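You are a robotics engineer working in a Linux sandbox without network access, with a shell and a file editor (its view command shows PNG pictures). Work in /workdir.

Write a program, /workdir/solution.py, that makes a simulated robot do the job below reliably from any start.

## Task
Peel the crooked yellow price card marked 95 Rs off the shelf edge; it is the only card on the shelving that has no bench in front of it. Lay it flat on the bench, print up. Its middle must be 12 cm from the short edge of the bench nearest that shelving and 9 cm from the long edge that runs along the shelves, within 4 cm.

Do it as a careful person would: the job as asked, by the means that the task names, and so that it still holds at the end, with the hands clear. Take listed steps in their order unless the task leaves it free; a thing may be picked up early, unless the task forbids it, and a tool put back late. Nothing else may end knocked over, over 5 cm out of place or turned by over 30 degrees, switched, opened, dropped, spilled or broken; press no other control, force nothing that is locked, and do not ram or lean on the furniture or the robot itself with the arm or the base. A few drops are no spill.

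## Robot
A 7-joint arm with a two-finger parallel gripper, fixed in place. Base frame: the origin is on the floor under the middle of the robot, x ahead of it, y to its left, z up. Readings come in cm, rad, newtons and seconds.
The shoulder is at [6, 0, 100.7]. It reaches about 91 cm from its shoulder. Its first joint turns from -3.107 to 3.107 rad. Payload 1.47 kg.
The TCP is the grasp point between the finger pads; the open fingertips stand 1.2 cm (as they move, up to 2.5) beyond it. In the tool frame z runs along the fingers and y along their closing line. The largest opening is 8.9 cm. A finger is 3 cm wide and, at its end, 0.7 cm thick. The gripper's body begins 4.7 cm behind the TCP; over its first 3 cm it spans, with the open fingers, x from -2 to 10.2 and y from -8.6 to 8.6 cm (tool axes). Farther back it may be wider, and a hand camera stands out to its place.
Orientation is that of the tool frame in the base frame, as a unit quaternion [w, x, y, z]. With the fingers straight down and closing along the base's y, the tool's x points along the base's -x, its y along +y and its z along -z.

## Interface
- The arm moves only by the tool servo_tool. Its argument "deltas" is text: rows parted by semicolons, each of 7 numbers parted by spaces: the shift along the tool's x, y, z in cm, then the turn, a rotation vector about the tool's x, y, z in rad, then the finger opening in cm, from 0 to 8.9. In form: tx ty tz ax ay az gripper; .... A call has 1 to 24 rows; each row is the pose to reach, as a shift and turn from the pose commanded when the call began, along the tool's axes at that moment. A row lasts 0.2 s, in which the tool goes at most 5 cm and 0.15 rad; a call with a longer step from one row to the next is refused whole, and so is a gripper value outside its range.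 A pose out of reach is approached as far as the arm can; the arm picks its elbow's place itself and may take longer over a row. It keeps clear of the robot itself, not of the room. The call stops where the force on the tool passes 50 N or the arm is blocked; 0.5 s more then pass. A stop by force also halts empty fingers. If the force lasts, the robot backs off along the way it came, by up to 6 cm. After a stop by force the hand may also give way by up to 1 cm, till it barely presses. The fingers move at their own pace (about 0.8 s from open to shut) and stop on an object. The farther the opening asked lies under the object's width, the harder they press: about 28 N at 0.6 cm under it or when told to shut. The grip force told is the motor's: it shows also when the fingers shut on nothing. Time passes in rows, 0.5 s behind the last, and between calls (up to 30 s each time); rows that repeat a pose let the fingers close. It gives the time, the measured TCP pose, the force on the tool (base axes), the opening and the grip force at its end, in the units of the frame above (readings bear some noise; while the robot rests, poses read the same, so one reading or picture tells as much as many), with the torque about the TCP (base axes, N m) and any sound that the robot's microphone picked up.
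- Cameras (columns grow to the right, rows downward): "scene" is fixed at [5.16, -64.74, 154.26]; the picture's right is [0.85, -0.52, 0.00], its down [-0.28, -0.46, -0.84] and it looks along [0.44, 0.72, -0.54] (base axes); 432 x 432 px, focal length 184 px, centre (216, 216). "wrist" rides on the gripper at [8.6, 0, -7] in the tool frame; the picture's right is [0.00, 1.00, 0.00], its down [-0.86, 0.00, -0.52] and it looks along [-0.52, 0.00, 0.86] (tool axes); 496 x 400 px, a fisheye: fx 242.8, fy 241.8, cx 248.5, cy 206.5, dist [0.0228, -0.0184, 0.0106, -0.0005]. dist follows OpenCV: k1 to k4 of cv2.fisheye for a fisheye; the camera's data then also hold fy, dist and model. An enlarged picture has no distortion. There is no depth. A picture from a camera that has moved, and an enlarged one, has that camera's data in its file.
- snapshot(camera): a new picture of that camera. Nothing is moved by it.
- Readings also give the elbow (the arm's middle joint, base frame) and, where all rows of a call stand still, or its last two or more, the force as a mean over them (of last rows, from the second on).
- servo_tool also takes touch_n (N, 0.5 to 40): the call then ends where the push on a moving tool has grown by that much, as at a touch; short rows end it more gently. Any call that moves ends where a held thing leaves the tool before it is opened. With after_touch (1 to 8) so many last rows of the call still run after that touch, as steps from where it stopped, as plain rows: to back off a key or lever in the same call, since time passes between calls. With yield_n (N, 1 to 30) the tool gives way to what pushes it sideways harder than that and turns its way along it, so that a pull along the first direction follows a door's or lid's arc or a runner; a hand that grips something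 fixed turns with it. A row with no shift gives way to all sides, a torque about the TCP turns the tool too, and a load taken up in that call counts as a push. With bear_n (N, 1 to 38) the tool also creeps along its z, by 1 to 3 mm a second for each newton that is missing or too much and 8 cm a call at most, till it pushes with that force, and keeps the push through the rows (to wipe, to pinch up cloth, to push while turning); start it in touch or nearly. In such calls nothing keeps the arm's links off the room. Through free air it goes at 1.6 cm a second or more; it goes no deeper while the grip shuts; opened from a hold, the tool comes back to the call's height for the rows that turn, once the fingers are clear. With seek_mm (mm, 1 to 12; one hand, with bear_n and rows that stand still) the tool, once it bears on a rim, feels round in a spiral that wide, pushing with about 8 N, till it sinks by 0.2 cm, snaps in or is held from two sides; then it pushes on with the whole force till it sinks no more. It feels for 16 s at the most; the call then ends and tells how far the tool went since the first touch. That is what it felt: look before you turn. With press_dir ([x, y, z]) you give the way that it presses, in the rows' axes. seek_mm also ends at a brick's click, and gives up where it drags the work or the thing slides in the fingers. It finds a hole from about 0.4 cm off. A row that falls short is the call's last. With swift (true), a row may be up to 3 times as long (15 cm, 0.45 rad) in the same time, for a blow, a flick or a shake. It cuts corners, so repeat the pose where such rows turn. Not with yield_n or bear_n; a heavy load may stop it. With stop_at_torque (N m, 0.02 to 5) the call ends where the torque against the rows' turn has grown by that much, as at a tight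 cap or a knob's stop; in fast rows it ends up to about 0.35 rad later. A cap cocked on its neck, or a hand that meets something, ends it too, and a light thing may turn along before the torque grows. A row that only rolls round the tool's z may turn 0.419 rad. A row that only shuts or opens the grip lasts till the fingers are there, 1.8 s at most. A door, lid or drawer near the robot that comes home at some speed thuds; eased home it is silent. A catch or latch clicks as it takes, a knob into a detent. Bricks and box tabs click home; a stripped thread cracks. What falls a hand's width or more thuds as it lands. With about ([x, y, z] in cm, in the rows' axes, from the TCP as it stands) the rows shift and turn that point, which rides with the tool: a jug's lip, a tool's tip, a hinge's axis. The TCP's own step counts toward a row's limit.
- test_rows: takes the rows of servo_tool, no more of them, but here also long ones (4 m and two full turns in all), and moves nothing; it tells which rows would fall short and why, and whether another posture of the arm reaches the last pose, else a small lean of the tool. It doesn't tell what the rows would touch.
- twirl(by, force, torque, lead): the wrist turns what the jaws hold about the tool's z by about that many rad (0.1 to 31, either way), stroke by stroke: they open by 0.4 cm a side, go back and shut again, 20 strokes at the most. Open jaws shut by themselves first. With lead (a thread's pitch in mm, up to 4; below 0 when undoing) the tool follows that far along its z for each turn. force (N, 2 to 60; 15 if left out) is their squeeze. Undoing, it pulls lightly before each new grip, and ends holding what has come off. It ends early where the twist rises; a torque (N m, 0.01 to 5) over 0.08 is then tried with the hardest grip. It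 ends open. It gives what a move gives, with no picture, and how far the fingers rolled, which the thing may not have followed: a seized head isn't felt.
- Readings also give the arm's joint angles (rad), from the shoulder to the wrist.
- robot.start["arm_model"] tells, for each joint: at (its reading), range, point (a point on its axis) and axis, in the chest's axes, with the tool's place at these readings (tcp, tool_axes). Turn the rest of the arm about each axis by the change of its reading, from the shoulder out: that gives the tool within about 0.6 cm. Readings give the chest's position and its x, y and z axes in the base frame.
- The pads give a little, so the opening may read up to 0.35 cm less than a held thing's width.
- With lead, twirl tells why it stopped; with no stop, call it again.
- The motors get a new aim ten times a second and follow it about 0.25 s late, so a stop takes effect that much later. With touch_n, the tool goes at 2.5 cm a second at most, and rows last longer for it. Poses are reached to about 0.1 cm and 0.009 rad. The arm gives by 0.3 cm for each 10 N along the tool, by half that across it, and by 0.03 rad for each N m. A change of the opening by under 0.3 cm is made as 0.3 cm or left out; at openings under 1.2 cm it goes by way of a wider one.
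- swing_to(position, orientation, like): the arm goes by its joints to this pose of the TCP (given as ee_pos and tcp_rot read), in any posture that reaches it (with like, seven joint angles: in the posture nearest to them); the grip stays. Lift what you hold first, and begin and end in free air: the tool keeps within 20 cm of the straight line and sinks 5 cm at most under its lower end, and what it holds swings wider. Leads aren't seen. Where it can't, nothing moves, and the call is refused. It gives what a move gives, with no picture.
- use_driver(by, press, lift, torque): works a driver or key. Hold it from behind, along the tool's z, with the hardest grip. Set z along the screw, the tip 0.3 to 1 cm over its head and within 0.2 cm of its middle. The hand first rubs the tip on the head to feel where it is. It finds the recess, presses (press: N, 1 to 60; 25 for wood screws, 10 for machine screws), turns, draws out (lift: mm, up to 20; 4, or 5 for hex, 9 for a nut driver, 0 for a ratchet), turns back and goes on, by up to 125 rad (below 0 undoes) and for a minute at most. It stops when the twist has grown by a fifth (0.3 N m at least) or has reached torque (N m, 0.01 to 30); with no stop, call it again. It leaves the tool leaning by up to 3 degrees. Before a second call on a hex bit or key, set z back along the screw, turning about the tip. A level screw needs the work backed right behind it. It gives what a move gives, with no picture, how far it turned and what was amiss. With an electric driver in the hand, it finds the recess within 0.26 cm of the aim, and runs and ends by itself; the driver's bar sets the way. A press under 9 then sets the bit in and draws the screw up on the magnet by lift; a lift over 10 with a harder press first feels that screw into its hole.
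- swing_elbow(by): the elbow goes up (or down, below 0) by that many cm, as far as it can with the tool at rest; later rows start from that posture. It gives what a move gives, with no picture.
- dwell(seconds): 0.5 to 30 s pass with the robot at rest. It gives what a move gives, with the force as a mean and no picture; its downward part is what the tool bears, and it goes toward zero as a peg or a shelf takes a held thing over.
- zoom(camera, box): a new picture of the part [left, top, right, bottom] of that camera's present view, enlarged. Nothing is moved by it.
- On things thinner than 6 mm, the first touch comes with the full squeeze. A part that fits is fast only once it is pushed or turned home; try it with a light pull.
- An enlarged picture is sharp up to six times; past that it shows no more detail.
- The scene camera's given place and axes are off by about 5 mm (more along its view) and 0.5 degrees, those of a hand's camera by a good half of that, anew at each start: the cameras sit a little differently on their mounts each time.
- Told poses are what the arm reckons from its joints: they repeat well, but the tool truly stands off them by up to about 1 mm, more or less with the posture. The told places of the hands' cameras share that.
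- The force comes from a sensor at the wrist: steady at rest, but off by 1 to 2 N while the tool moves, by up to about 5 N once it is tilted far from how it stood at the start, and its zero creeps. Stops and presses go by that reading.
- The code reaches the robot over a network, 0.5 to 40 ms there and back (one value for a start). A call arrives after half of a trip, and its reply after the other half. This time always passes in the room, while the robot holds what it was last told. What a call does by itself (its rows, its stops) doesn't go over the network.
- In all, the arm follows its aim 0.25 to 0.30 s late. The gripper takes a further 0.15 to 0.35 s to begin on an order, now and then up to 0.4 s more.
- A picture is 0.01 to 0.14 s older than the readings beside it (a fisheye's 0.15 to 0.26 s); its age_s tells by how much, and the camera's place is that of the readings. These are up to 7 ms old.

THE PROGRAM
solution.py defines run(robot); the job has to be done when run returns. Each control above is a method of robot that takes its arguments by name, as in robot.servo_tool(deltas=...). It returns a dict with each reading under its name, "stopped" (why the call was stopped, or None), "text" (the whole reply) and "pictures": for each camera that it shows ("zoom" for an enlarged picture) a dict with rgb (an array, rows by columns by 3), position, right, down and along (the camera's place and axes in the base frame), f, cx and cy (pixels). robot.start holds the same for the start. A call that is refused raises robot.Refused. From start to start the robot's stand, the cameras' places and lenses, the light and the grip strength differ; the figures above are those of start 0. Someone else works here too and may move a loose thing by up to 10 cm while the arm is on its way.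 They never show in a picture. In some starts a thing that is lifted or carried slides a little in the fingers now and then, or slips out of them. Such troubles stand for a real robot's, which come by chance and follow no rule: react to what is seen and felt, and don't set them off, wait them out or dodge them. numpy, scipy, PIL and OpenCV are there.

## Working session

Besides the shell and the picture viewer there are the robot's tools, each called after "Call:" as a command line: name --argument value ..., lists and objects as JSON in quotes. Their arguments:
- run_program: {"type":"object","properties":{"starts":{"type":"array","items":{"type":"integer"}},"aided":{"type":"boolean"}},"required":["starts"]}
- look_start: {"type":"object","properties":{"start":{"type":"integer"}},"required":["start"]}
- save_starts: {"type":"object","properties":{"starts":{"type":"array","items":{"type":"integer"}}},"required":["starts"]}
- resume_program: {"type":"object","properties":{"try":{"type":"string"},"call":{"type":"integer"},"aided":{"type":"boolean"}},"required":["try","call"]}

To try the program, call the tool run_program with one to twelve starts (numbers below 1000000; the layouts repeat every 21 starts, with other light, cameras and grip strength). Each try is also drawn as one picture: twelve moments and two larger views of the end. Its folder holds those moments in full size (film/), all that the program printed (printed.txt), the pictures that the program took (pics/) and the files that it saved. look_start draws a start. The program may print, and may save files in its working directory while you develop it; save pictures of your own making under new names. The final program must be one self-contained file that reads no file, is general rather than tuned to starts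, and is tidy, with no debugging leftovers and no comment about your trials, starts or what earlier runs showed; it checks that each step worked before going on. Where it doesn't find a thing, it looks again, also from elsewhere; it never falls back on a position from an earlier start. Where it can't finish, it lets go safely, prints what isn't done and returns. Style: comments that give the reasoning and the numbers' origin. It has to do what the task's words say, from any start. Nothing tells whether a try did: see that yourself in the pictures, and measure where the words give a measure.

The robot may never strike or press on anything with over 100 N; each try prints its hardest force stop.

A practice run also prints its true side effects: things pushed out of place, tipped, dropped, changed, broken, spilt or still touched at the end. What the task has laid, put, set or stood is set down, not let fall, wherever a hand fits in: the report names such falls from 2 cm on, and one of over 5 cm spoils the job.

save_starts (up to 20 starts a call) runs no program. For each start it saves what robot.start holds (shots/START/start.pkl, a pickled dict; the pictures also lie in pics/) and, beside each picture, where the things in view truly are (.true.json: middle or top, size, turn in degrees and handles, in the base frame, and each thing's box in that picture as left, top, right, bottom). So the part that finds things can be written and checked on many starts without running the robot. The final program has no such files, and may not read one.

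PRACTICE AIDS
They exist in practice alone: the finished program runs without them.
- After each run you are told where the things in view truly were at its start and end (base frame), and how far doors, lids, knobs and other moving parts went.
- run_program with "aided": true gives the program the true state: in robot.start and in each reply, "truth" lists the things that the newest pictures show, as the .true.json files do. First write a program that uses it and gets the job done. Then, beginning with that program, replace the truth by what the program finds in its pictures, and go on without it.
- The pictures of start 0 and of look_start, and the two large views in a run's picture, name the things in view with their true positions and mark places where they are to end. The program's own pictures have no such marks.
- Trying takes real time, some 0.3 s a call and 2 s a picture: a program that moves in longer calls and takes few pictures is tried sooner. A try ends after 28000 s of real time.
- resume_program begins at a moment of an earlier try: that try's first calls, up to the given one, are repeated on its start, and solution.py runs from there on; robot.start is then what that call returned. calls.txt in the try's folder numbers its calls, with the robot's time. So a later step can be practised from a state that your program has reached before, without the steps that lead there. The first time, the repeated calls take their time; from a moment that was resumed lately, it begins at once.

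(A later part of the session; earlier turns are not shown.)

View /workdir/runs/036_start210/film.png

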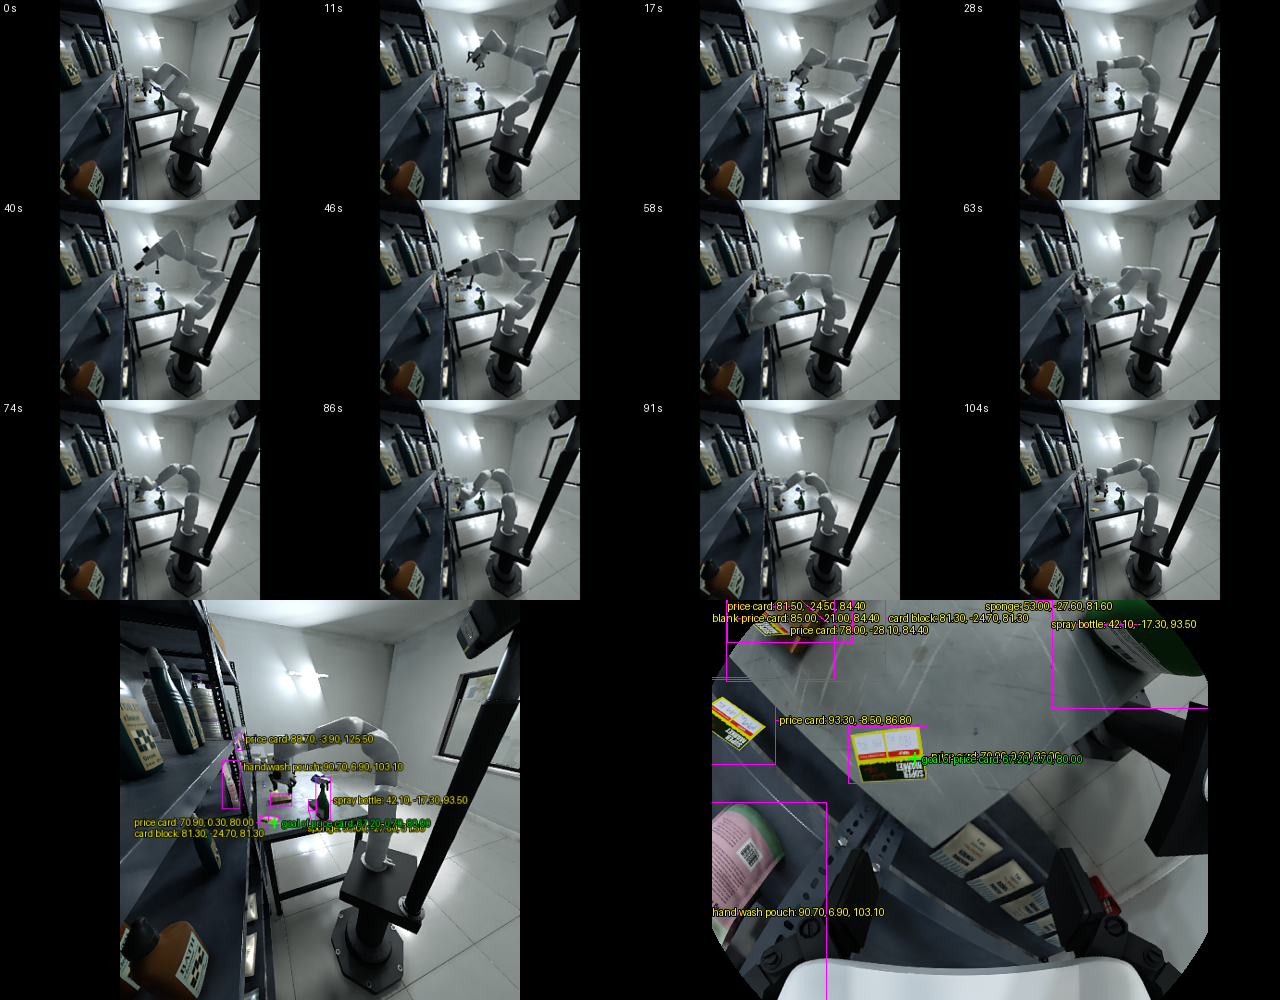

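```bash
cd /workdir; ls; ls dev; wc -l dev/main.py; cat dev/main.py
```

```text
dev
pics
runs
shots
solution.py
start0
clear.py
dbg.py
dry.py
dry2.py
e1.py
e10.py
e2.py
e3.py
e4.py
e5.py
e6.py
e7.py
e8.py
e9.py
kin.py
kin2.py
kin3.py
lib.py
m.png
m0.png
m1.png
m2.png
main.py
main_v1.py
main_v2.py
margin.py
mont.py
p1.py
p2.py
p3.py
paths.py
per.py
rel.py
sh.sh
summ.py
w.png
x1.py
x2.py
x3.py
x4.py
x5.py
x6.py
x7.py
x8.py
713 dev/main.py
"""Peel the crooked price card off the shelf edge and lay it on the bench, print up.

All looking is done with the wrist camera. The card is known by the layout of its print, by
hanging crooked and by having no bench in front of it; the handwritten price is not read.
The card's plane gives the directions along and into the shelving, and the bench's corner is
then sought as two edges in those directions.

Lengths are in cm and in the base frame. A tool pose is a place and a rotation matrix whose
columns are the tool's axes.
"""

from collections import namedtuple
from itertools import chain, product

import cv2
import numpy as np
from scipy.optimize import least_squares
from scipy.spatial.transform import Rotation

UP = np.array([0.0, 0.0, 1.0])

# From the task.
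FROM_SHORT_EDGE, FROM_LONG_EDGE, TOLERANCE = 12.0, 9.0, 4.0

# From the robot's description.
SHOULDER = np.array([6.0, 0.0, 100.7])
REACH = 91.0
CAMERA_AT, CAMERA_ALONG = np.array([8.6, 0.0, -7.0]), np.array([-0.52, 0.0, 0.86])  # tool frame
OPEN = 8.9
TIP = 2.45        # how far the fingertips stand beyond the TCP when the jaws are near shut
MAX_ROWS = 24
FREE_ROWS = 240   # below this picture row the fingers hide the wrist camera's view

BENCH_HEIGHTS = (55.0, 105.0)  # the range searched; any workbench lies within it
TRAVEL_Z = 120.0               # passes over a 30 cm bottle that stands on a bench of usual height

# The shop's card blank. Card frame: x to the right of the print, y up it, z out of it.
# The corners run top left, top right, bottom right, bottom left.
CARD_W, CARD_H, CARD_THICKNESS = 9.8, 7.2, 0.1
CORNERS = np.array([[-1, 1, 0], [1, 1, 0], [1, -1, 0], [-1, -1, 0]]) * [CARD_W / 2, CARD_H / 2, 0]

# The pinch is on the corner that hangs below the shelf's lip. The fingers cover OVERLAP of the
# card's length, OFF_MIDDLE below its middle line: a 3 cm wide finger then lies wholly on the
# card, and the one behind it stays about 1.5 cm under the lip.
OVERLAP, OFF_MIDDLE = 2.4, 2.0
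PINCH_GAP = 2.5   # about 1 cm of play on either face, yet the rear finger hardly enters the shelf

Card = namedtuple('Card', 'centre axes')
Sight = namedtuple('Sight', 'pic quad tool')  # an enlarged picture, the card's corners in it


class Failed(Exception):
    """A step did not work."""


# ---------------------------------------------------------------- geometry

def unit(v):
    return np.asarray(v, float) / np.linalg.norm(v)


def level(v):
    return v * [1, 1, 0]


def turn_by(rotvec):
    return Rotation.from_rotvec(rotvec).as_matrix()


def turn_between(a, b):
    """The rotation vector, in a's axes, that takes the orientation a to b."""
    return Rotation.from_matrix(a.T @ b).as_rotvec()


def tool_frame(z, x):
    """The orientation with the fingers along z and the camera's side towards x."""
    z = unit(z)
    x = unit(x - z * (x @ z))
    return np.column_stack([x, np.cross(z, x), z])


def pitched(heading, degrees):
    """Fingers pointing ahead and down, one above the other, with the camera to their right."""
    pitch = np.radians(degrees)
    return tool_frame(heading * np.cos(pitch) - UP * np.sin(pitch), np.cross(heading, UP))


def heading_to(point):
    return unit(level(point - SHOULDER))


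def posture(point, forearm_roll, wrist_bend, wrist_roll):
    """Rough joint angles that choose among the arm's postures: facing the point, elbow on top."""
    x, y, _ = heading_to(point)
    return np.array([np.arctan2(y, x), 0, 0, 1.8, forearm_roll, wrist_bend, wrist_roll])


# ---------------------------------------------------------------- moving

class Arm:
    """The arm's kinematics, used to choose poses that suit its joints."""

    def __init__(self, start):
        model = start['arm_model']
        chest, origin = np.array(start['chest axes']).T, np.array(start['chest position'])
        self.at, self.range = np.array(model['at']), np.array(model['range'])
        self.points = np.array(model['point']) @ chest.T + origin
        self.axes = np.array([unit(chest @ axis) for axis in model['axis']])
        self.tcp = chest @ model['tcp'] + origin
        self.tool = Rotation.from_matrix(chest @ np.array(model['tool_axes']).T).as_matrix()

    def pose(self, joints):
        turn, shift = np.eye(3), np.zeros(3)
        for point, step in zip(self.points, turn_by(self.axes * (joints - self.at)[:, None])):
            shift = shift + turn @ (point - step @ point)
            turn = turn @ step
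        return turn @ self.tcp + shift, turn @ self.tool

    def solve(self, residual, like):
        # Keep off the joints' limits, to leave room for the straight moves that follow.
        low, high = self.range[:, 0] + 0.25, self.range[:, 1] - 0.25
        first = np.clip(like, low + 1e-3, high - 1e-3)
        return least_squares(residual, first, bounds=(low, high), max_nfev=80).x

    def reaching(self, place, tool, like):
        """Joint angles near `like` for a tool pose (1 rad of error weighs as 30 cm)."""
        def residual(joints):
            p, r = self.pose(joints)
            return np.r_[p - place, 30 * turn_between(r, tool), 0.1 * (joints - like)]
        return self.solve(residual, like)

    def stages(self, first, last):
        """Postures from first to last. The tool turns as the joints would, but the TCP is put
        back on the straight line every 0.9 rad, so that it strays by a few cm only."""
        count = int(np.abs(last - first).max() / 0.9) + 1
        here, there = self.pose(first)[0], self.pose(last)[0]
        for t in np.arange(1, count) / count:
            like = first + t * (last - first)
            yield self.reaching(here + t * (there - here), self.pose(like)[1], like)
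        yield last

    def looking(self, eye, target, like):
        """Joint angles near `like` that put the camera near eye, facing target, at any roll."""
        view = turn_by([0, 0.12, 0]) @ unit(CAMERA_ALONG)  # a little above the fingers
        stiffness = np.array([1.5, 0.5, 4, 0.5, 1.5, 1, 1.5])  # most on the elbow's swivel

        def residual(joints):
            p, r = self.pose(joints)
            at = p + r @ CAMERA_AT
            # Shun a straight (singular) wrist, a sharply bent one and a folded elbow.
            strain = 20 * np.maximum(0, [0.35 - joints[5], joints[5] - 2.0, joints[3] - 2.4])
            aim = 20 * (r @ view - unit(target - at))
            return np.r_[0.7 * (at - eye), aim, stiffness * (joints - like), strain]
        return self.solve(residual, like)


class Hand:
    """Moves the tool by poses in the base frame and keeps its latest readings."""

    def __init__(self, robot):
        self.robot = robot
        self.arm = Arm(robot.start)
        self.opening = OPEN
        self.empty_width = 0.0
        self.note(robot.start)

    def note(self, reply):
        w, x, y, z = reply['tcp_rot']
        self.place = np.array(reply['ee_pos'])
        self.tool = Rotation.from_quat([x, y, z, w]).as_matrix()
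        self.joints = np.array(reply['joint angles'])
        self.width = reply['gripper_width']
        return reply['stopped']

    def holds_card(self):
        # The grip force also shows on nothing, so go by the width; the pads give a little.
        return self.opening == 0 and self.width > self.empty_width + CARD_THICKNESS / 3

    def is_at(self, place, tool):
        # Five times what the arm's description gives for reaching a pose.
        return (np.linalg.norm(place - self.place) < 0.5
                and np.linalg.norm(turn_between(self.tool, tool)) < 0.045)

    def send(self, poses, opening=None, **options):
        """One servo call with as many of the poses as it takes. Returns why it stopped, if so."""
        if opening is not None:
            self.opening = opening
        rows = [[*(place - self.place) @ self.tool, *turn_between(self.tool, tool), self.opening]
                for place, tool in poses[:MAX_ROWS]]
        text = '; '.join(' '.join(f'{value:.4f}' for value in row) for row in rows)
        stopped = self.note(self.robot.servo_tool(deltas=text, **options))
        if stopped and 'blocked' in stopped:  # not a touch of the tool, so never push on
            raise Failed(stopped)
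        return stopped

    def line(self, place, tool=None, step=4.0):
        """Poses on a straight line. Steps of 4 cm and 0.12 rad are 80 % of what a row may be."""
        shift = place - self.place
        turn = np.zeros(3) if tool is None else turn_between(self.tool, tool)
        count = int(max(np.linalg.norm(shift) / step, np.linalg.norm(turn) / 0.12)) + 1
        return [(self.place + shift * t, self.tool @ turn_by(turn * t))
                for t in np.arange(1, count + 1) / count]

    def move(self, place, tool=None, opening=None, step=4.0):
        """A short, straight move through free air."""
        tool = self.tool if tool is None else tool
        for _ in range(3):  # a row that falls short ends the call without a stop
            stopped = self.send(self.line(place, tool, step), opening)
            if stopped:
                raise Failed(stopped)
            if self.is_at(place, tool):
                return
        raise Failed('a pose is out of reach')

    def feel(self, place, force, step=0.2):
        """Creeps towards place; tells whether it met that much force on the way."""
        tool = self.tool
        for _ in range(3):
            if self.send(self.line(place, tool, step), touch_n=force):
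                return True
            if self.is_at(place, tool):
                return False
        raise Failed('a pose is out of reach')

    def swing(self, joints, opening=None):
        """A long move, by the joints. The servo would pick the posture itself, and could wind
        the shoulder or the wrist up against a limit, or lower the elbow onto the bench's things."""
        for stage in self.arm.stages(self.joints, joints):
            place, tool = self.arm.pose(stage)
            orientation = np.roll(Rotation.from_matrix(tool).as_quat(), 1)
            try:
                stopped = self.note(self.robot.swing_to(
                    position=place.tolist(), orientation=orientation.tolist(), like=stage.tolist()))
            except self.robot.Refused:
                # The servo bends the wrist further than a swing may, and one stage is too short
                # for the posture to drift much.
                stopped = None
            if stopped:
                raise Failed(stopped)
            if not self.is_at(place, tool):
                self.move(place, tool)
        if opening not in (None, self.opening):
            self.grip(opening)

    def grip(self, opening, shift=0.0):
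        """Sets the opening, and meanwhile shifts the tool along its closing line."""
        self.send([(self.place + shift * self.tool[:, 1], self.tool)] * 2, opening)

    def widen(self, by, keep):
        """Opens further, with the finger on the tool's +y (keep 1) or -y (keep -1) staying put."""
        self.grip(self.opening + by, -keep * by / 2)

    def look(self):
        # The fisheye's picture is up to 0.26 s older than its pose: let the arm settle first.
        self.note(self.robot.dwell(seconds=0.5))
        return self.robot.snapshot(camera='wrist')['pictures']['wrist']

    def look_from(self, eye, target, forearm_roll, wrist_roll):
        like = posture((eye + target) / 2, forearm_roll, 1, wrist_roll)
        self.swing(self.arm.looking(eye, target, like), OPEN)
        return self.look()


# ---------------------------------------------------------------- seeing a card

def project(pic, points):
    """The pixels of base-frame points, in a fisheye or an enlarged picture."""
    offset = points - pic['position']
    x, y, z = (offset @ pic[axis] for axis in ('right', 'down', 'along'))
    if pic.get('model') == 'fisheye':
        radius = np.maximum(np.hypot(x, y), 1e-9)
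        angle = np.arctan2(radius, z)
        scale = angle * np.polyval([*pic['dist'][::-1], 1], angle ** 2) / radius
    else:
        scale = 1 / z
    fx, fy = pic['f'], pic.get('fy', pic['f'])
    return np.stack([pic['cx'] + fx * scale * x, pic['cy'] + fy * scale * y], -1)


def sample(image, pixels, outside=0):
    pixels = np.float32(pixels)
    return cv2.remap(image, pixels[..., 0], pixels[..., 1], cv2.INTER_LINEAR, borderValue=outside)


def yellowness(rgb):
    """High only where red and green are alike and blue is missing; low on beige and orange."""
    red, green, blue = np.moveaxis(cv2.GaussianBlur(np.float32(rgb), (0, 0), 0.8), 2, 0)
    return np.minimum(red, green) - blue - np.abs(red - green)


def print_likeness(rgb, quad):
    """How well (-1 to 1) the quad's content correlates with a price card's print, upright."""
    pattern = np.full((72, 98, 3), (220, 220, 20), np.float32)  # yellow card, 1 px to the mm
    pattern[1:27, 1:97] = (50, 55, 40)                          # dark header
    pattern[3:25, 4:40] = (150, 150, 150)                       # the shop's name, white on dark
    for left, right in ((4, 47), (51, 94)):
        pattern[35:42, left:right] = (210, 70, 50)              # red caption
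        pattern[42:69, left:right] = (215, 215, 225)            # white price field
    flat = np.float32([[0, 0], [98, 0], [98, 72], [0, 72]]) - 0.5
    warp = cv2.getPerspectiveTransform(np.float32(quad), flat)
    seen = cv2.warpPerspective(np.float32(rgb), warp, (98, 72))
    a, b = (cv2.GaussianBlur(image - image.mean((0, 1)), (0, 0), 2) for image in (seen, pattern))
    return (a * b).sum() / (np.linalg.norm(a) * np.linalg.norm(b) + 1e-6)


def sharpen(yellow, quad):
    """Fits each side of a rough quad to the steepest outward fall of yellow, within 7 px."""
    lines = []
    across = np.arange(-7, 7.01, 0.25)
    for a, b in zip(quad, np.roll(quad, -1, 0)):
        outward = unit([b[1] - a[1], a[0] - b[0]])
        feet = a + np.linspace(0.08, 0.92, 40)[:, None] * (b - a)
        profile = sample(yellow, feet[:, None] + across[:, None] * outward)
        steepest = (profile[:, :-6] - profile[:, 6:]).argmax(1)
        edge = feet + across[3:-3][steepest, None] * outward
        dx, dy, x, y = cv2.fitLine(np.float32(edge), cv2.DIST_HUBER, 0.5, 0.01, 0.01).ravel()
        lines.append([dy, -dx, dx * y - dy * x])
    crossings = np.cross(np.roll(lines, 1, 0), lines).astype(float)
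    if np.abs(crossings[:, 2]).min() < 0.1:  # two neighbouring sides are all but parallel
        return quad
    return crossings[:, :2] / crossings[:, 2:]


def card_outline(rgb):
    """A price card's corners in an enlarged picture, in the order of CORNERS, or None."""
    yellow = yellowness(rgb)
    peak = np.percentile(yellow, 99.5)
< truncated lines 380-453 >
...s(card):
    """The directions to the right along the shelf and into it, from a card on its edge."""
    inward = -unit(level(card.axes[:, 2]))
    return np.cross(inward, UP), inward


# ---------------------------------------------------------------- seeing the bench

def corner_likeness(pic, along, inward, slopes):
    """The log of how much each line of sight looks like the bench's back corner.

    The picture is redrawn as a plan, on a level plane one unit below the camera. There the
    corner has a straight edge running out from the shelves, another running along them, and a
    plain surface between the two.
    """
    plane = slopes[None, :, None] * along + slopes[:, None, None] * inward - UP
    pixels = project(pic, pic['position'] + plane)
    seen = ((pixels[..., 1] > 3) & (pixels[..., 1] < FREE_ROWS)
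            & (np.linalg.norm(pixels - [pic['cx'], pic['cy']], axis=2) < pic['f']))
    # The log makes contrast independent of the light; tanh keeps glints from dominating.
    plan = sample(np.log(np.float32(pic['rgb']).mean(2) + 15), pixels)
    d_inward, d_along = (np.float32(np.tanh(gradient / 0.2) * seen)
                         for gradient in np.gradient(cv2.GaussianBlur(plan, (0, 0), 1.2)))
    span, margin = 60, 8  # plan pixels: about 15 cm and 2 cm on a bench 50 cm below
    short_edge = np.abs(cv2.blur(d_along, (1, span), anchor=(0, span - 1)))
    long_edge = np.abs(cv2.blur(d_inward, (span, 1), anchor=(0, 0)))
    busy = np.float32(np.where(seen, np.hypot(d_inward, d_along), 0.2))
    inner = span - margin
    busy = np.roll(cv2.blur(busy, (inner, inner), anchor=(0, inner - 1)), (margin, -margin), (0, 1))
    # The small constants stand for the camera's grain.
    return np.log(np.sqrt((short_edge + 0.02) * (long_edge + 0.02)) / (busy + 0.05))


def bench_corner(pics, card, along, inward):
    """The point near the card that looks most like the corner in all pictures, and how much."""
    step = 0.005
    slopes = np.arange(-1.3, 1.3, step)
    sideways, depths = np.arange(-30, 50, 0.25), np.arange(-20, 8, 0.25)
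    heights = np.arange(*BENCH_HEIGHTS, 0.5)
    score = np.zeros((len(heights), len(depths), len(sideways)), np.float32)
    for pic in pics:
        likeness = corner_likeness(pic, along, inward, slopes)
        eye = pic['position'] - card.centre
        grid = np.stack(np.meshgrid(sideways - eye @ along, depths - eye @ inward), -1)
        for k, height in enumerate(heights):
            pixels = (grid / (pic['position'][2] - height) - slopes[0]) / step
            score[k] += sample(likeness, pixels, outside=-2)
    k, j, i = np.unravel_index(score.argmax(), score.shape)
    corner = level(card.centre) + sideways[i] * along + depths[j] * inward + heights[k] * UP
    return corner, np.exp(score[k, j, i] / len(pics))


def find_bench(hand, card):
    """The bench's back corner nearest the card and the way it runs from there, or None."""
    right, inward = shelf_axes(card)
    foot = level(card.centre)
    # Camera places (along the shelves, out from them), spread both ways so that each edge gets
    # a parallax. The second set is a further look from elsewhere.
    views = (((-6, 28), (8, 22), (22, 34)), ((0, 32), (12, 20), (26, 28)))
    for places, along in product(views, (right, -right)):
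        target = foot + 15 * along - 15 * inward + np.mean(BENCH_HEIGHTS) * UP
        eyes = [foot + a * along - b * inward + (TRAVEL_Z + 8) * UP for a, b in places]
        # An eye nearer than 20 cm to the shoulder's axis would fold the arm onto the robot.
        pics = [hand.look_from(eye, target, 0, -1.6) for eye in eyes
                if np.linalg.norm(level(eye - SHOULDER)) > 20]
        if len(pics) < 2:
            continue
        corner, likeness = bench_corner(pics, card, along, inward)
        if likeness > 3.6:  # real edges stand out several times over the top's own texture
            return corner, along
    return None


def find_task(hand):
    """The crooked card that has no bench in front of it, with that bench's corner and way."""
    hand.move(level(hand.place) + max(hand.place[2], TRAVEL_Z) * UP, opening=OPEN)
    for bearing in np.radians([0, 40, -40, 80]):  # the fisheye spans about 110 degrees
        ahead = np.array([np.cos(bearing), np.sin(bearing), 0])
        eye = SHOULDER + 26 * ahead + 34 * UP
        pic = hand.look_from(eye, eye + 40 * ahead - 17 * UP, -0.5, -2.2)
        cards = [card_from([sight]) for sight in sights_in(hand, pic)]
        for card in sorted(cards, key=lambda card: np.linalg.norm(card.centre - SHOULDER)):
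            upright, crooked = abs(card.axes[2, 2]) < 0.15, abs(card.axes[2, 0]) > 0.15  # 9 degrees
            if upright and crooked and np.linalg.norm(card.centre - SHOULDER) < REACH:
                corner, along = find_bench(hand, card) or (None, None)
                if corner is not None and (corner - card.centre) @ along > 0:
                    return card, corner, along
    raise Failed('no crooked card was found on a shelf beyond the end of a bench')


def feel_height(hand, spot, along):
    """The bench's height, by a light touch: laying down needs it finer than pictures give it."""
    tool = tool_frame(-UP, -along)  # the camera stands out over the bench's free end
    above = spot + 28 * UP - 8 * heading_to(spot)
    hand.swing(hand.arm.reaching(above, tool, posture(above, 0, 1.5, -2.2)), opening=0)
    hand.move(spot + (TIP + 4) * UP, tool)
    hand.empty_width = hand.width
    touched = hand.feel(spot + (TIP - 3) * UP, force=3, step=0.3)
    height = hand.place[2] - TIP
    hand.move(hand.place + 4 * UP)
    hand.move(above)
    if not touched:
        raise Failed('the bench was not felt where it was seen')
    return height


# ---------------------------------------------------------------- taking the card off

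def pinch_pose(card):
    """Fingers along the card's length, one on each face; the camera hangs below, off the shelf."""
    lengthwise, upward, _ = card.axes.T
    place = card.centre - (CARD_W / 2 - OVERLAP + TIP) * lengthwise - OFF_MIDDLE * upward
    return place, tool_frame(lengthwise, -upward)


def stand_off(card):
    """The pose before the pinch: fingertips 2.6 cm short of the card, 12 cm out of the shelf."""
    place, tool = pinch_pose(card)
    return place - 5 * tool[:, 2] - 12 * shelf_axes(card)[1], tool


def measure_card(hand, card):
    """The card's pose from three close views, which roll the arm step by step into the pinch's
    posture. Their different angles let the fit take out the error of the camera's mount."""
    right, inward = shelf_axes(card)
    sights = []
    for offset, roll in (((-9, -26, 5), -0.5), ((-16, -19, -2), -1.2)):
        eye = card.centre + np.array(offset) @ [right, inward, UP]
        pic = hand.look_from(eye, card.centre, roll, -2.8 - roll)
        sights.append(sight_at(hand, pic, card.centre))
    place, tool = stand_off(card)
    hand.swing(hand.arm.reaching(place, tool, posture(place, -1.9, 2.2, -1.1)), PINCH_GAP)
    sights.append(sight_at(hand, hand.look(), card.centre))
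    if not any(sights):
        raise Failed('the card is not to be seen on the shelf edge')
    return card_from([sight for sight in sights if sight])


def pinch(hand, card):
    """Slides the jaws over the card's free end and shuts them; tells whether they hold it."""
    place, tool = pinch_pose(card)
    hand.move(place - 5 * tool[:, 2], tool, step=3)
    if not hand.feel(place, force=4, step=1):
        hand.grip(0)
    if hand.holds_card():
        return True
    hand.grip(PINCH_GAP)
    hand.move(place - 5 * tool[:, 2], tool, step=1)
    hand.move(*stand_off(card))
    return False


def peel(hand, card):
    """Swings the held end out, so that the glue parts from one side, and draws the card away."""
    right, inward = shelf_axes(card)
    # The pivot lies beyond the far corner, so that no part of the card presses into the lip.
    pivot = card.centre + 7 * right
    turns = turn_by(np.radians(np.arange(1, 16))[:, None] * UP)
    poses = [(pivot + turn @ (hand.place - pivot), turn @ hand.tool) for turn in turns]
    # 14 cm out, the camera (11 cm to the side) clears the shelves when the wrist later rolls.
    stopped = hand.send(poses) or hand.send(hand.line(hand.place - 14 * inward, step=1))
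    if hand.holds_card():
        if stopped:
            raise Failed(stopped)
        return True
    hand.move(hand.place - 5 * hand.tool[:, 2], opening=PINCH_GAP, step=1)
    hand.move(*stand_off(card))
    return False


def take_off(hand, card):
    for _ in range(3):
        card = measure_card(hand, card)
        if pinch(hand, card) and peel(hand, card):
            return
    raise Failed('the fingers could not keep hold of the card')


# ---------------------------------------------------------------- laying it down

# The gripper's body is too wide to hold the card flat on the bench. So its far edge is set down
# at STEEP degrees, and its near edge, which clings to the lower pad by its glue, is lowered to
# SHALLOW. That leaves the fingertip 0.5 cm over the bench and the card's middle 1.5 cm over it.
STEEP, SHALLOW = 55.0, 18.0
LAY_GAP = 3.0
# The upper fingertip meets the card where the fingers are steeper than it by
# atan(LAY_GAP / OVERLAP), 51 degrees. Just past upright it is the lower of the two tips.
MEETING, PAST_UPRIGHT = SHALLOW + 51.0, 95.0


def hinged(near_edge, heading, pitch, opening):
    """The tool's pose with the lower pad at the card's near edge."""
    tool = pitched(heading, pitch)
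    return near_edge - tool @ [0, opening / 2, TIP - OVERLAP], tool


def set_on_edge(hand, far_edge, heading, inward):
    """Carries the card to the bench and stands it on its far edge, print uppermost."""
    tool = pitched(heading, STEEP)
    place = far_edge - (TIP - OVERLAP + CARD_W) * tool[:, 2] + 0.2 * UP
    # The wrist rolls through more than half a turn; do that high up and away from the shelves.
    like = posture(far_edge, 0, 0.6, np.pi / 2)
    for station in (place + 25 * UP - 8 * inward, place + 10 * UP):
        hand.swing(hand.arm.reaching(station, tool, like))
    hand.move(place + 3.5 * UP, tool, step=2)
    # A card that has shifted in the fingers touches early; stop there, so as not to bend it.
    hand.feel(place, force=2)


def lower_flat(hand, far_edge, heading):
    """Lets the card down from its far edge and nudges it off the pad that it clings to."""
    for _ in range(2):
        hand.widen(LAY_GAP / 2, keep=1)

    def near_edge(slope):
        return far_edge - CARD_W * pitched(heading, slope)[:, 2]
    arc = np.linspace((STEEP, STEEP), (SHALLOW, MEETING), 20)[1:]
    poses = [hinged(near_edge(slope), heading, pitch, LAY_GAP) for slope, pitch in arc]
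    hand.send(poses, touch_n=4)

    # Tipping the hand further brings the upper fingertip down on the card. A light push parts
    # the glue, but a hard one wedges the card between the fingers and creases it. So each push
    # ends at 3 N and the jaws then ease off, till the fingertip has the card flat on the bench.
    for _ in range(5):
        pitch = np.degrees(np.arctan2(-hand.tool[2, 2], hand.tool[:, 2] @ heading))
        pitches = np.linspace(pitch, PAST_UPRIGHT, MAX_ROWS + 1)[1:]
        poses = [hinged(near_edge(SHALLOW), heading, p, hand.opening) for p in pitches]
        if not hand.send(poses, touch_n=3):
            hand.feel(hand.place - 1.2 * UP, force=3, step=0.15)
        fingertip = hand.place + hand.tool @ [0, -hand.opening / 2, TIP]
        hand.widen(0.6, keep=-1)
        if fingertip[2] < far_edge[2] + 0.35:
            break
    else:
        raise Failed('the card did not go down flat')
    hand.widen(0.6, keep=-1)  # pinned by one finger, the card is left by the other
    hand.move(hand.place + 6 * UP, step=0.5)


def lay_down(hand, goal, inward):
    beside = goal + OFF_MIDDLE * np.cross(heading_to(goal), UP)  # the card is held off its middle
    heading = heading_to(beside)  # straight out from the shoulder: the arm then works in one plane
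    far_edge = beside + (CARD_W / 2 - 0.5) * heading  # it skids a little ahead off the pad
    for last_go in (False, True):
        try:
            set_on_edge(hand, far_edge, heading, inward)
            break
        except Failed:
            if not hand.holds_card():
                break
            if last_go:
                raise
            hand.move(hand.place + 5 * UP - 5 * inward)
    if hand.holds_card():
        lower_flat(hand, far_edge, heading)
    else:
        print('The card slipped out of the fingers; looking for it on the bench.')


def lying_card(hand, goal):
    """The card that lies flat and print up within 20 cm of the goal, seen from up to 3 places."""
    heading = heading_to(goal)
    right = np.cross(heading, UP)
    like = posture(goal, 0, 1, np.pi / 2)
    for offset in ((-8, 2, 22), (-4, 2, 13), (-12, -4, 30)):
        place = goal + np.array(offset) @ [heading, right, UP]
        hand.swing(hand.arm.reaching(place, pitched(heading, 85), like), OPEN)
        pic = hand.look()
        for sight in filter(None, chain([sight_at(hand, pic, goal)], sights_in(hand, pic))):
            card = card_from([sight])
            offset = card.centre - goal
            if card.axes[2, 2] > 0.97 and abs(offset[2]) < 1 and np.linalg.norm(offset) < 20:
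                return card
    raise Failed('the card is not to be seen lying print up near its place')


def measure_miss(hand, goal):
    """How far the card lies from its place. Only a check: a glued card can't be slid later."""
    miss = np.linalg.norm(level(lying_card(hand, goal).centre - goal))
    if miss > TOLERANCE:
        raise Failed(f'the card lies {miss:.1f} cm from its place')
    return miss


def withdraw(hand, carrying):
    """Lets go and backs off along the fingers. A card in mid-air is kept, as it would fall."""
    if carrying and hand.holds_card():
        print('The card is still in the fingers: it could not be set down safely.')
        return
    try:
        hand.grip(max(hand.opening, PINCH_GAP))
        hand.move(hand.place - 6 * hand.tool[:, 2], step=1)
    except (Failed, hand.robot.Refused) as trouble:
        print(f'The hand could not back off: {trouble}')


def run(robot):
    hand = Hand(robot)
    peeled = False
    try:
        card, corner, along = find_task(hand)
        inward = shelf_axes(card)[1]
        goal = corner + FROM_SHORT_EDGE * along - FROM_LONG_EDGE * inward
        goal[2] = feel_height(hand, goal - 4 * inward, along)  # 4 cm more room for the hand
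        take_off(hand, card)
        peeled = True
        lay_down(hand, goal, inward)
        miss = measure_miss(hand, goal)
        print(f'Done: the card lies flat and print up, {miss:.1f} cm from its place.')
    except (Failed, robot.Refused) as trouble:
        left = 'laying the card in its place' if peeled else 'peeling the card off and laying it'
        print(f'Not done: {left} ({trouble}).')
        withdraw(hand, peeled)
```

```bash
cd /workdir; cat dev/dbg.py; cat dev/x4.py; cat dev/rel.py; ls tries 2>/dev/null | tail -20
```

```text
# ---- practice-only logging ----
import pickle as _pk
np.set_printoptions(precision=2, suppress=True, linewidth=200)
_out = open('log.txt', 'w')
_print = print
def print(*a):
    _print(*a, file=_out); _out.flush()
    if str(a[0]).startswith(('Not', 'Done', 'The')): _print(*a)
_log = {'bench': [], 'card': []}
_note = Hand.note
_cnt = [0]
def _n(self, r):
    s = _note(self, r)
    import inspect
    names = [f.function for f in inspect.stack()[1:6] if not f.function.startswith('_') and f.function not in ('send', 'travel')][:2]
    t = [t for t in r.get('truth', []) if t['name'] == 'price card']
    extra = ''
    if t:
        t = min(t, key=lambda t: np.linalg.norm(np.array(t['centre']) - self.place))
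        extra = ' CARD %s tilt %s yaw %s tool %s' % (t['centre'], t['tilt'], t['yaw'], (t['centre'] - self.place) @ self.tool)
    if names[:1] != ['look'] or VERBOSE:
        print('%-22s t%.1f p%s F%s w%.2f/%.0f q%s %s%s' % ('<'.join(names), r['clock'], self.place, np.array(r['force']), self.width, r['grasp_force'], self.joints, (s or '')[:60], extra))
    return s
Hand.note = _n
VERBOSE = False
_bc = bench_corner
def bench_corner(pics, card, along, inward):
    out = _bc(pics, card, along, inward); print('CORNER', out); _log['bench'].append((pics, tuple(card), along, inward)); return out
_cf = card_from
def card_from(sights):
    out = _cf(sights); print('CARDFIT', len(sights), out.centre, 'x', out.axes[:, 0], 'z', out.axes[:, 2]); _log['card'].append([tuple(s) for s in sights]); return out
_run = run
def run(robot):
    try: _run(robot)
    finally: _pk.dump(_log, open('data.pkl', 'wb'))
_n_uncapped = Hand.note
def _capped(self, r):
    _cnt[0] += 1
    if _cnt[0] > CAP: raise SystemError('call cap')
    return _n_uncapped(self, r)
Hand.note = _capped
CAP = 160

# experiment: resume before the slide
import pickle as _p2
_ai = Arm.__init__
def _init(s, st):
    _ai(s, _p2.load(open('/workdir/shots/1/start.pkl', 'rb')))
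Arm.__init__ = _init
def _run(robot):
    hand = Hand(robot)
    goal = np.array([70.52, 5.1, 79.95])
    card = lying_card(hand, goal)
    tool = pitched(heading_to(goal), 90)
    d = unit(level(goal - card.centre))
    for force in (10, 20):
        print('FORCE', force)
        spot = level(card.centre) + (goal[2] + TIP) * UP
        hand.move(spot + 4 * UP, tool, opening=0)
        hand.move(spot + 1 * UP, tool)
        hand.feel(spot - 0.5 * UP, force=3)
        hand.send([(hand.place, hand.tool)] * 5, bear_n=force)
        for _ in range(2):
            hand.send(hand.line(hand.place + d, step=0.2), bear_n=force)
        hand.move(hand.place + 3 * UP)
    print('EDGE')
    spot = level(card.centre) + (goal[2] + TIP) * UP + [0, -6.5, 0]
    hand.move(spot + 3 * UP, tool, opening=0)
    hand.move(spot + 1 * UP, tool)
    hand.feel(spot - 0.5 * UP, force=3)
    for _ in range(8):
        hand.send(hand.line(hand.place + [0, 0.6, 0], step=0.2), bear_n=3)
    hand.move(hand.place + 5 * UP)
import sys,glob,re
for d in sorted(glob.glob('runs/%s_start*'%sys.argv[1]),key=lambda s:int(s.split('start')[1])):
    L=open(d+'/log.txt').read().splitlines(); out=[]
    for l in L:
        if 'stopped' in l and 'changed by' not in l or l.startswith(('Not','The')): out.append('\n !! '+l[:250]+'\n')
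    out.append('elb%d'%sum(l.startswith('keep_elbow') for l in L))
    for l in L:
        if re.match(r'feel<set_on|lower_flat|feel<lower|grip<widen',l):
            m=re.search(r'p\[(.*?)\] F\[(.*?)\] w(\S+)',l); c=re.search(r'CARD \[.*, (\S+)\] tilt (\d+) yaw (\S+)',l)
            if l.startswith('grip') and float(m[3].split('/')[0])<3.3: continue
            out.append(('o' if l.startswith('grip') else 'z%.1f F%s w%s%s'%(float(m[1].split()[2]),m[2].split()[2],m[3],' S' if 'stopped' in l else ''))+(' t%s'%c[2] if c else ''))
    print(d[9:],'|'.join(out))
```

```bash
cd /workdir; ls runs | tail -8; ls runs/036_start210; cut -c1-330 runs/036_start210/log.txt | tail -32; cat runs/036_start210/calls.txt | cut -c1-200 | sed -n 50,70p; cat runs/036_start210/printed.txt
```

```text
034_start210
034_start211
034_start26
034_start27
035_start1005
036_start1005
036_start101
036_start210
calls.txt
data.pkl
film
film.png
log.txt
pics
printed.txt
solution.py
swing<look_from        t38.6 p[ 48.76   9.39 120.67] F[-0.6  0.   0.4] w0.00/22 q[ 0.3  -0.46  0.01  1.98 -0.2   1.15 -2.62]  CARD [57.0, 27.8, 125.3] tilt 90 yaw -45.0 tool [-6.16 19.74 -0.71]
swing<look_from        t39.9 p[ 41.43  20.51 133.39] F[-0.9  0.3  0.6] w0.00/22 q[ 0.8  -0.73 -0.11  2.06 -0.4   0.87 -2.8 ]  CARD [57.0, 27.8, 125.3] tilt 90 yaw -45.0 tool [-2.96  0.5  18.76]
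grip<swing             t41.9 p[ 41.43  20.51 133.39] F[-0.6  0.2  0.3] w8.89/0 q[ 0.8  -0.73 -0.11  2.06 -0.39  0.87 -2.8 ]  CARD [57.0, 27.8, 125.3] tilt 90 yaw -45.0 tool [-2.96  0.52 18.76]
swing<look_from        t44.5 p[ 41.56  22.92 131.09] F[-0.7  0.9  0.4] w8.89/0 q[ 0.81 -0.71 -0.02  2.16 -0.72  0.82 -2.26]  CARD [57.0, 27.8, 125.3] tilt 90 yaw -45.0 tool [-2.42  1.62 16.95]
swing<look_from        t45.9 p[ 41.66  25.31 128.87] F[-0.7  0.7  0.4] w8.89/0 q[ 0.81 -0.7   0.02  2.27 -1.04  0.73 -1.75]  CARD [57.0, 27.8, 125.3] tilt 90 yaw -45.0 tool [-1.66  0.35 15.85]
swing<measure_card     t48.9 p[ 42.31  24.96 123.93] F[-1.  1.  0.] w8.89/0 q[ 0.87 -0.24  0.29  2.04 -1.32  1.64 -1.47]  CARD [57.0, 27.8, 125.3] tilt 90 yaw -45.0 tool [-4.65  9.51 10.67]
move<swing             t50.7 p[ 42.95  24.77 118.74] F[-1.2  2.6 -0.3] w8.89/0 q[ 0.84  0.2   0.35  2.14 -1.75  2.24 -0.95]  CARD [57.0, 27.8, 125.3] tilt 90 yaw -45.0 tool [-1.92 12.24  9.8 ]
grip<swing             t52.5 p[ 42.96  24.74 118.73] F[-1.2  2.6  0.2] w2.45/0 q[ 0.84  0.2   0.35  2.14 -1.75  2.24 -0.95]  CARD [57.0, 27.8, 125.3] tilt 90 yaw -45.0 tool [-1.95 12.29  9.73]
CARDFIT 3 [ 56.97  27.85 125.27] x [ 0.64 -0.62  0.45] z [-0.7  -0.71  0.  ]
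move<pinch             t55.3 p[ 51.26  33.44 119.02] F[-1.6  2.1 -0.1] w2.45/0 q[ 0.86  0.51  0.29  1.69 -1.94  2.16 -1.13]  CARD [57.0, 27.8, 125.3] tilt 90 yaw -45.0 tool [-1.95  0.02 10.02]
feel<pinch             t57.9 p[ 54.46  30.29 121.22] F[-1.2  2.5  0. ] w2.45/0 q[ 0.79  0.44  0.26  1.73 -1.97  2.06 -1.14]  CARD [57.0, 27.8, 125.3] tilt 90 yaw -45.0 tool [-2.02 -0.    5.02]
grip<pinch             t59.6 p[ 54.45  30.27 121.23] F[-1.3  2.5  0. ] w0.07/22 q[ 0.79  0.44  0.26  1.73 -1.97  2.06 -1.14]  CARD [57.0, 27.8, 125.2] tilt 90 yaw -45.0 tool [-1.93  0.02  4.96]
peel<take_off          t63.2 p[ 52.85  28.05 121.18] F[-1.1  2.4  0.4] w0.07/22 q[ 0.73  0.16  0.27  2.08 -2.02  1.84 -0.96]  CARD [56.0, 26.3, 125.2] tilt 90 yaw -29.0 tool [-1.93  0.02  5.04]
peel<take_off          t66.8 p[ 43.04  18.13 121.28] F[-0.9  2.6  0.2] w0.07/23 q[ 0.76 -0.3   0.3   2.56 -1.88  1.81 -0.91]  CARD [46.2, 16.4, 125.3] tilt 90 yaw -29.0 tool [-1.93  0.05  5.04]
swing<set_on_edge      t68.5 p[ 48.85   9.8  118.62] F[-0.7  1.1 -0.2] w0.07/22 q[ 0.52 -0.2   0.24  2.04 -1.17  1.63 -0.36]  CARD [50.4, 4.7, 118.2] tilt 138 yaw -57.0 tool [-1.95 -0.    4.98]
swing<set_on_edge      t70.3 p[ 54.53   1.51 115.91] F[-0.5  0.2 -0.1] w0.07/23 q[ 0.29 -0.13 -0.02  1.76 -0.52  1.38  0.46]  CARD [54.1, -0.6, 111.0] tilt 113 yaw -59.0 tool [-1.89  0.03  5.02]
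swing<set_on_edge      t72.3 p[ 60.2   -6.77 113.22] F[-0.6  0.2  0.1] w0.07/23 q[-0.04 -0.2  -0.1   2.03  0.08  0.7   1.4 ]  CARD [63.1, -4.9, 109.1] tilt 55 yaw 1.0 tool [-1.9   0.02  5.03]
swing<set_on_edge      t73.6 p[66.01 -1.18 98.22] F[ 0.   0.1 -0.1] w0.07/22 q[ 0.01  0.09 -0.02  2.15  0.01  0.28  1.56]  CARD [68.9, 0.7, 94.1] tilt 55 yaw 0.0 tool [-1.93  0.03  5.01]
move<set_on_edge       t75.0 p[65.92 -1.14 91.78] F[-0.6 -0.2  0. ] w0.07/22 q[ 0.01  0.21 -0.02  2.22  0.03  0.11  1.55]  CARD [68.8, 0.8, 87.7] tilt 55 yaw 0.0 tool [-1.99  0.02  4.97]
feel<set_on_edge       t79.2 p[65.93 -1.26 88.2 ] F[-0.2  0.   0.4] w0.07/22 q[-0.01  0.29 -0.01  2.23  0.04  0.01  1.53]  CARD [68.9, 0.6, 84.1] tilt 55 yaw 0.0 tool [-1.92 -0.05  5.04]
grip<widen             t80.7 p[66.61 -1.23 88.65] F[-0.5  0.1  0. ] w1.48/0 q[-0.    0.29 -0.01  2.21  0.04  0.03  1.54]  CARD [70.9, 0.3, 80.0] tilt 0 yaw 5.0 tool [-1.61  1.48  9.53]
grip<widen             t81.7 p[67.17 -1.29 89.05] F[-0.6 -0.1  0. ] w2.99/0 q[-0.    0.3  -0.01  2.18  0.04  0.05  1.53]  CARD [70.9, 0.3, 80.0] tilt 0 yaw 5.0 tool [-1.66  2.17  9.53]
lower_flat<lay_down    t86.1 p[63.67 -1.03 83.55] F[-0.5  0.   0.3] w2.99/0 q[ 0.02  0.35 -0.04  2.14  0.03  0.29  1.55]  CARD [70.9, 0.3, 80.0] tilt 0 yaw 5.0 tool [-1.47 -5.48  5.87]
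lower_flat<lay_down    t91.5 p[63.84 -1.15 82.97] F[ 0.   0.  -0.1] w2.99/0 q[-0.02  0.57 -0.01  1.64  0.01  1.02  1.57]  CARD [70.9, 0.3, 80.0] tilt 0 yaw 5.0 tool [-1.6  -7.26  2.36]
feel<lower_flat        t93.3 p[63.92 -1.18 82.65] F[-0.4  0.   0.9] w2.99/0 q[-0.02  0.58 -0.01  1.64  0.01  1.01  1.57] stopped in row 6: the force on the tool changed by as much a CARD [70.9, 0.3, 80.0] tilt 0 yaw 5.0 tool [-1.63 -7.15  2.05]
grip<widen             t94.8 p[63.53 -1.18 82.63] F[0.2 0.4 0. ] w3.56/0 q[-0.02  0.57 -0.01  1.66  0.01  1.    1.57]  CARD [70.9, 0.3, 80.0] tilt 0 yaw 5.0 tool [-1.64 -7.53  1.99]
grip<widen             t96.3 p[63.24 -1.17 82.63] F[ 0.2  0.  -0.1] w4.18/0 q[-0.02  0.56 -0.01  1.67  0.01  1.    1.57]  CARD [70.9, 0.3, 80.0] tilt 0 yaw 5.0 tool [-1.64 -7.82  1.97]
move<lower_flat        t99.5 p[63.26 -1.17 88.72] F[ 0.   0.1 -0.3] w4.18/0 q[-0.01  0.48 -0.01  1.61  0.01  1.14  1.57]  CARD [70.9, 0.3, 80.0] tilt 0 yaw 5.0 tool [-1.6  -8.32  8.05]
swing<lying_card       t100.8 p[ 59.18  -1.31 101.96] F[ 0.1  0.  -0.3] w4.18/0 q[-0.01  0.11 -0.02  1.78  0.    1.16  1.53]  CARD [70.9, 0.3, 80.0] tilt 0 yaw 5.0 tool [-1.49 -9.67 22.94]
grip<swing             t102.4 p[ 59.19  -1.31 101.96] F[ 0.1 -0.1 -0.2] w8.89/0 q[-0.01  0.11 -0.02  1.78  0.    1.16  1.53]  CARD [70.9, 0.3, 80.0] tilt 0 yaw 5.0 tool [-1.51 -9.73 22.91]
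CARDFIT 1 [70.83  0.43 80.05] x [ 1.   0.1 -0. ] z [ 0.   -0.01  1.  ]
Done: the card lies flat and print up, 3.7 cm from its place.
50 57.9 s servo_tool
51 59.6 s servo_tool
52 63.2 s servo_tool
53 66.8 s servo_tool
54 68.5 s swing_to
55 70.3 s swing_to
56 72.3 s swing_to
57 73.6 s swing_to
58 75.0 s servo_tool
59 79.2 s servo_tool
60 80.7 s servo_tool
61 81.7 s servo_tool
62 86.1 s servo_tool
63 91.5 s servo_tool
64 93.3 s servo_tool
65 94.8 s servo_tool
66 96.3 s servo_tool
67 99.5 s servo_tool
68 100.8 s swing_to
69 102.4 s servo_tool
70 103.5 s dwell
Done: the card lies flat and print up, 3.7 cm from its place.
```

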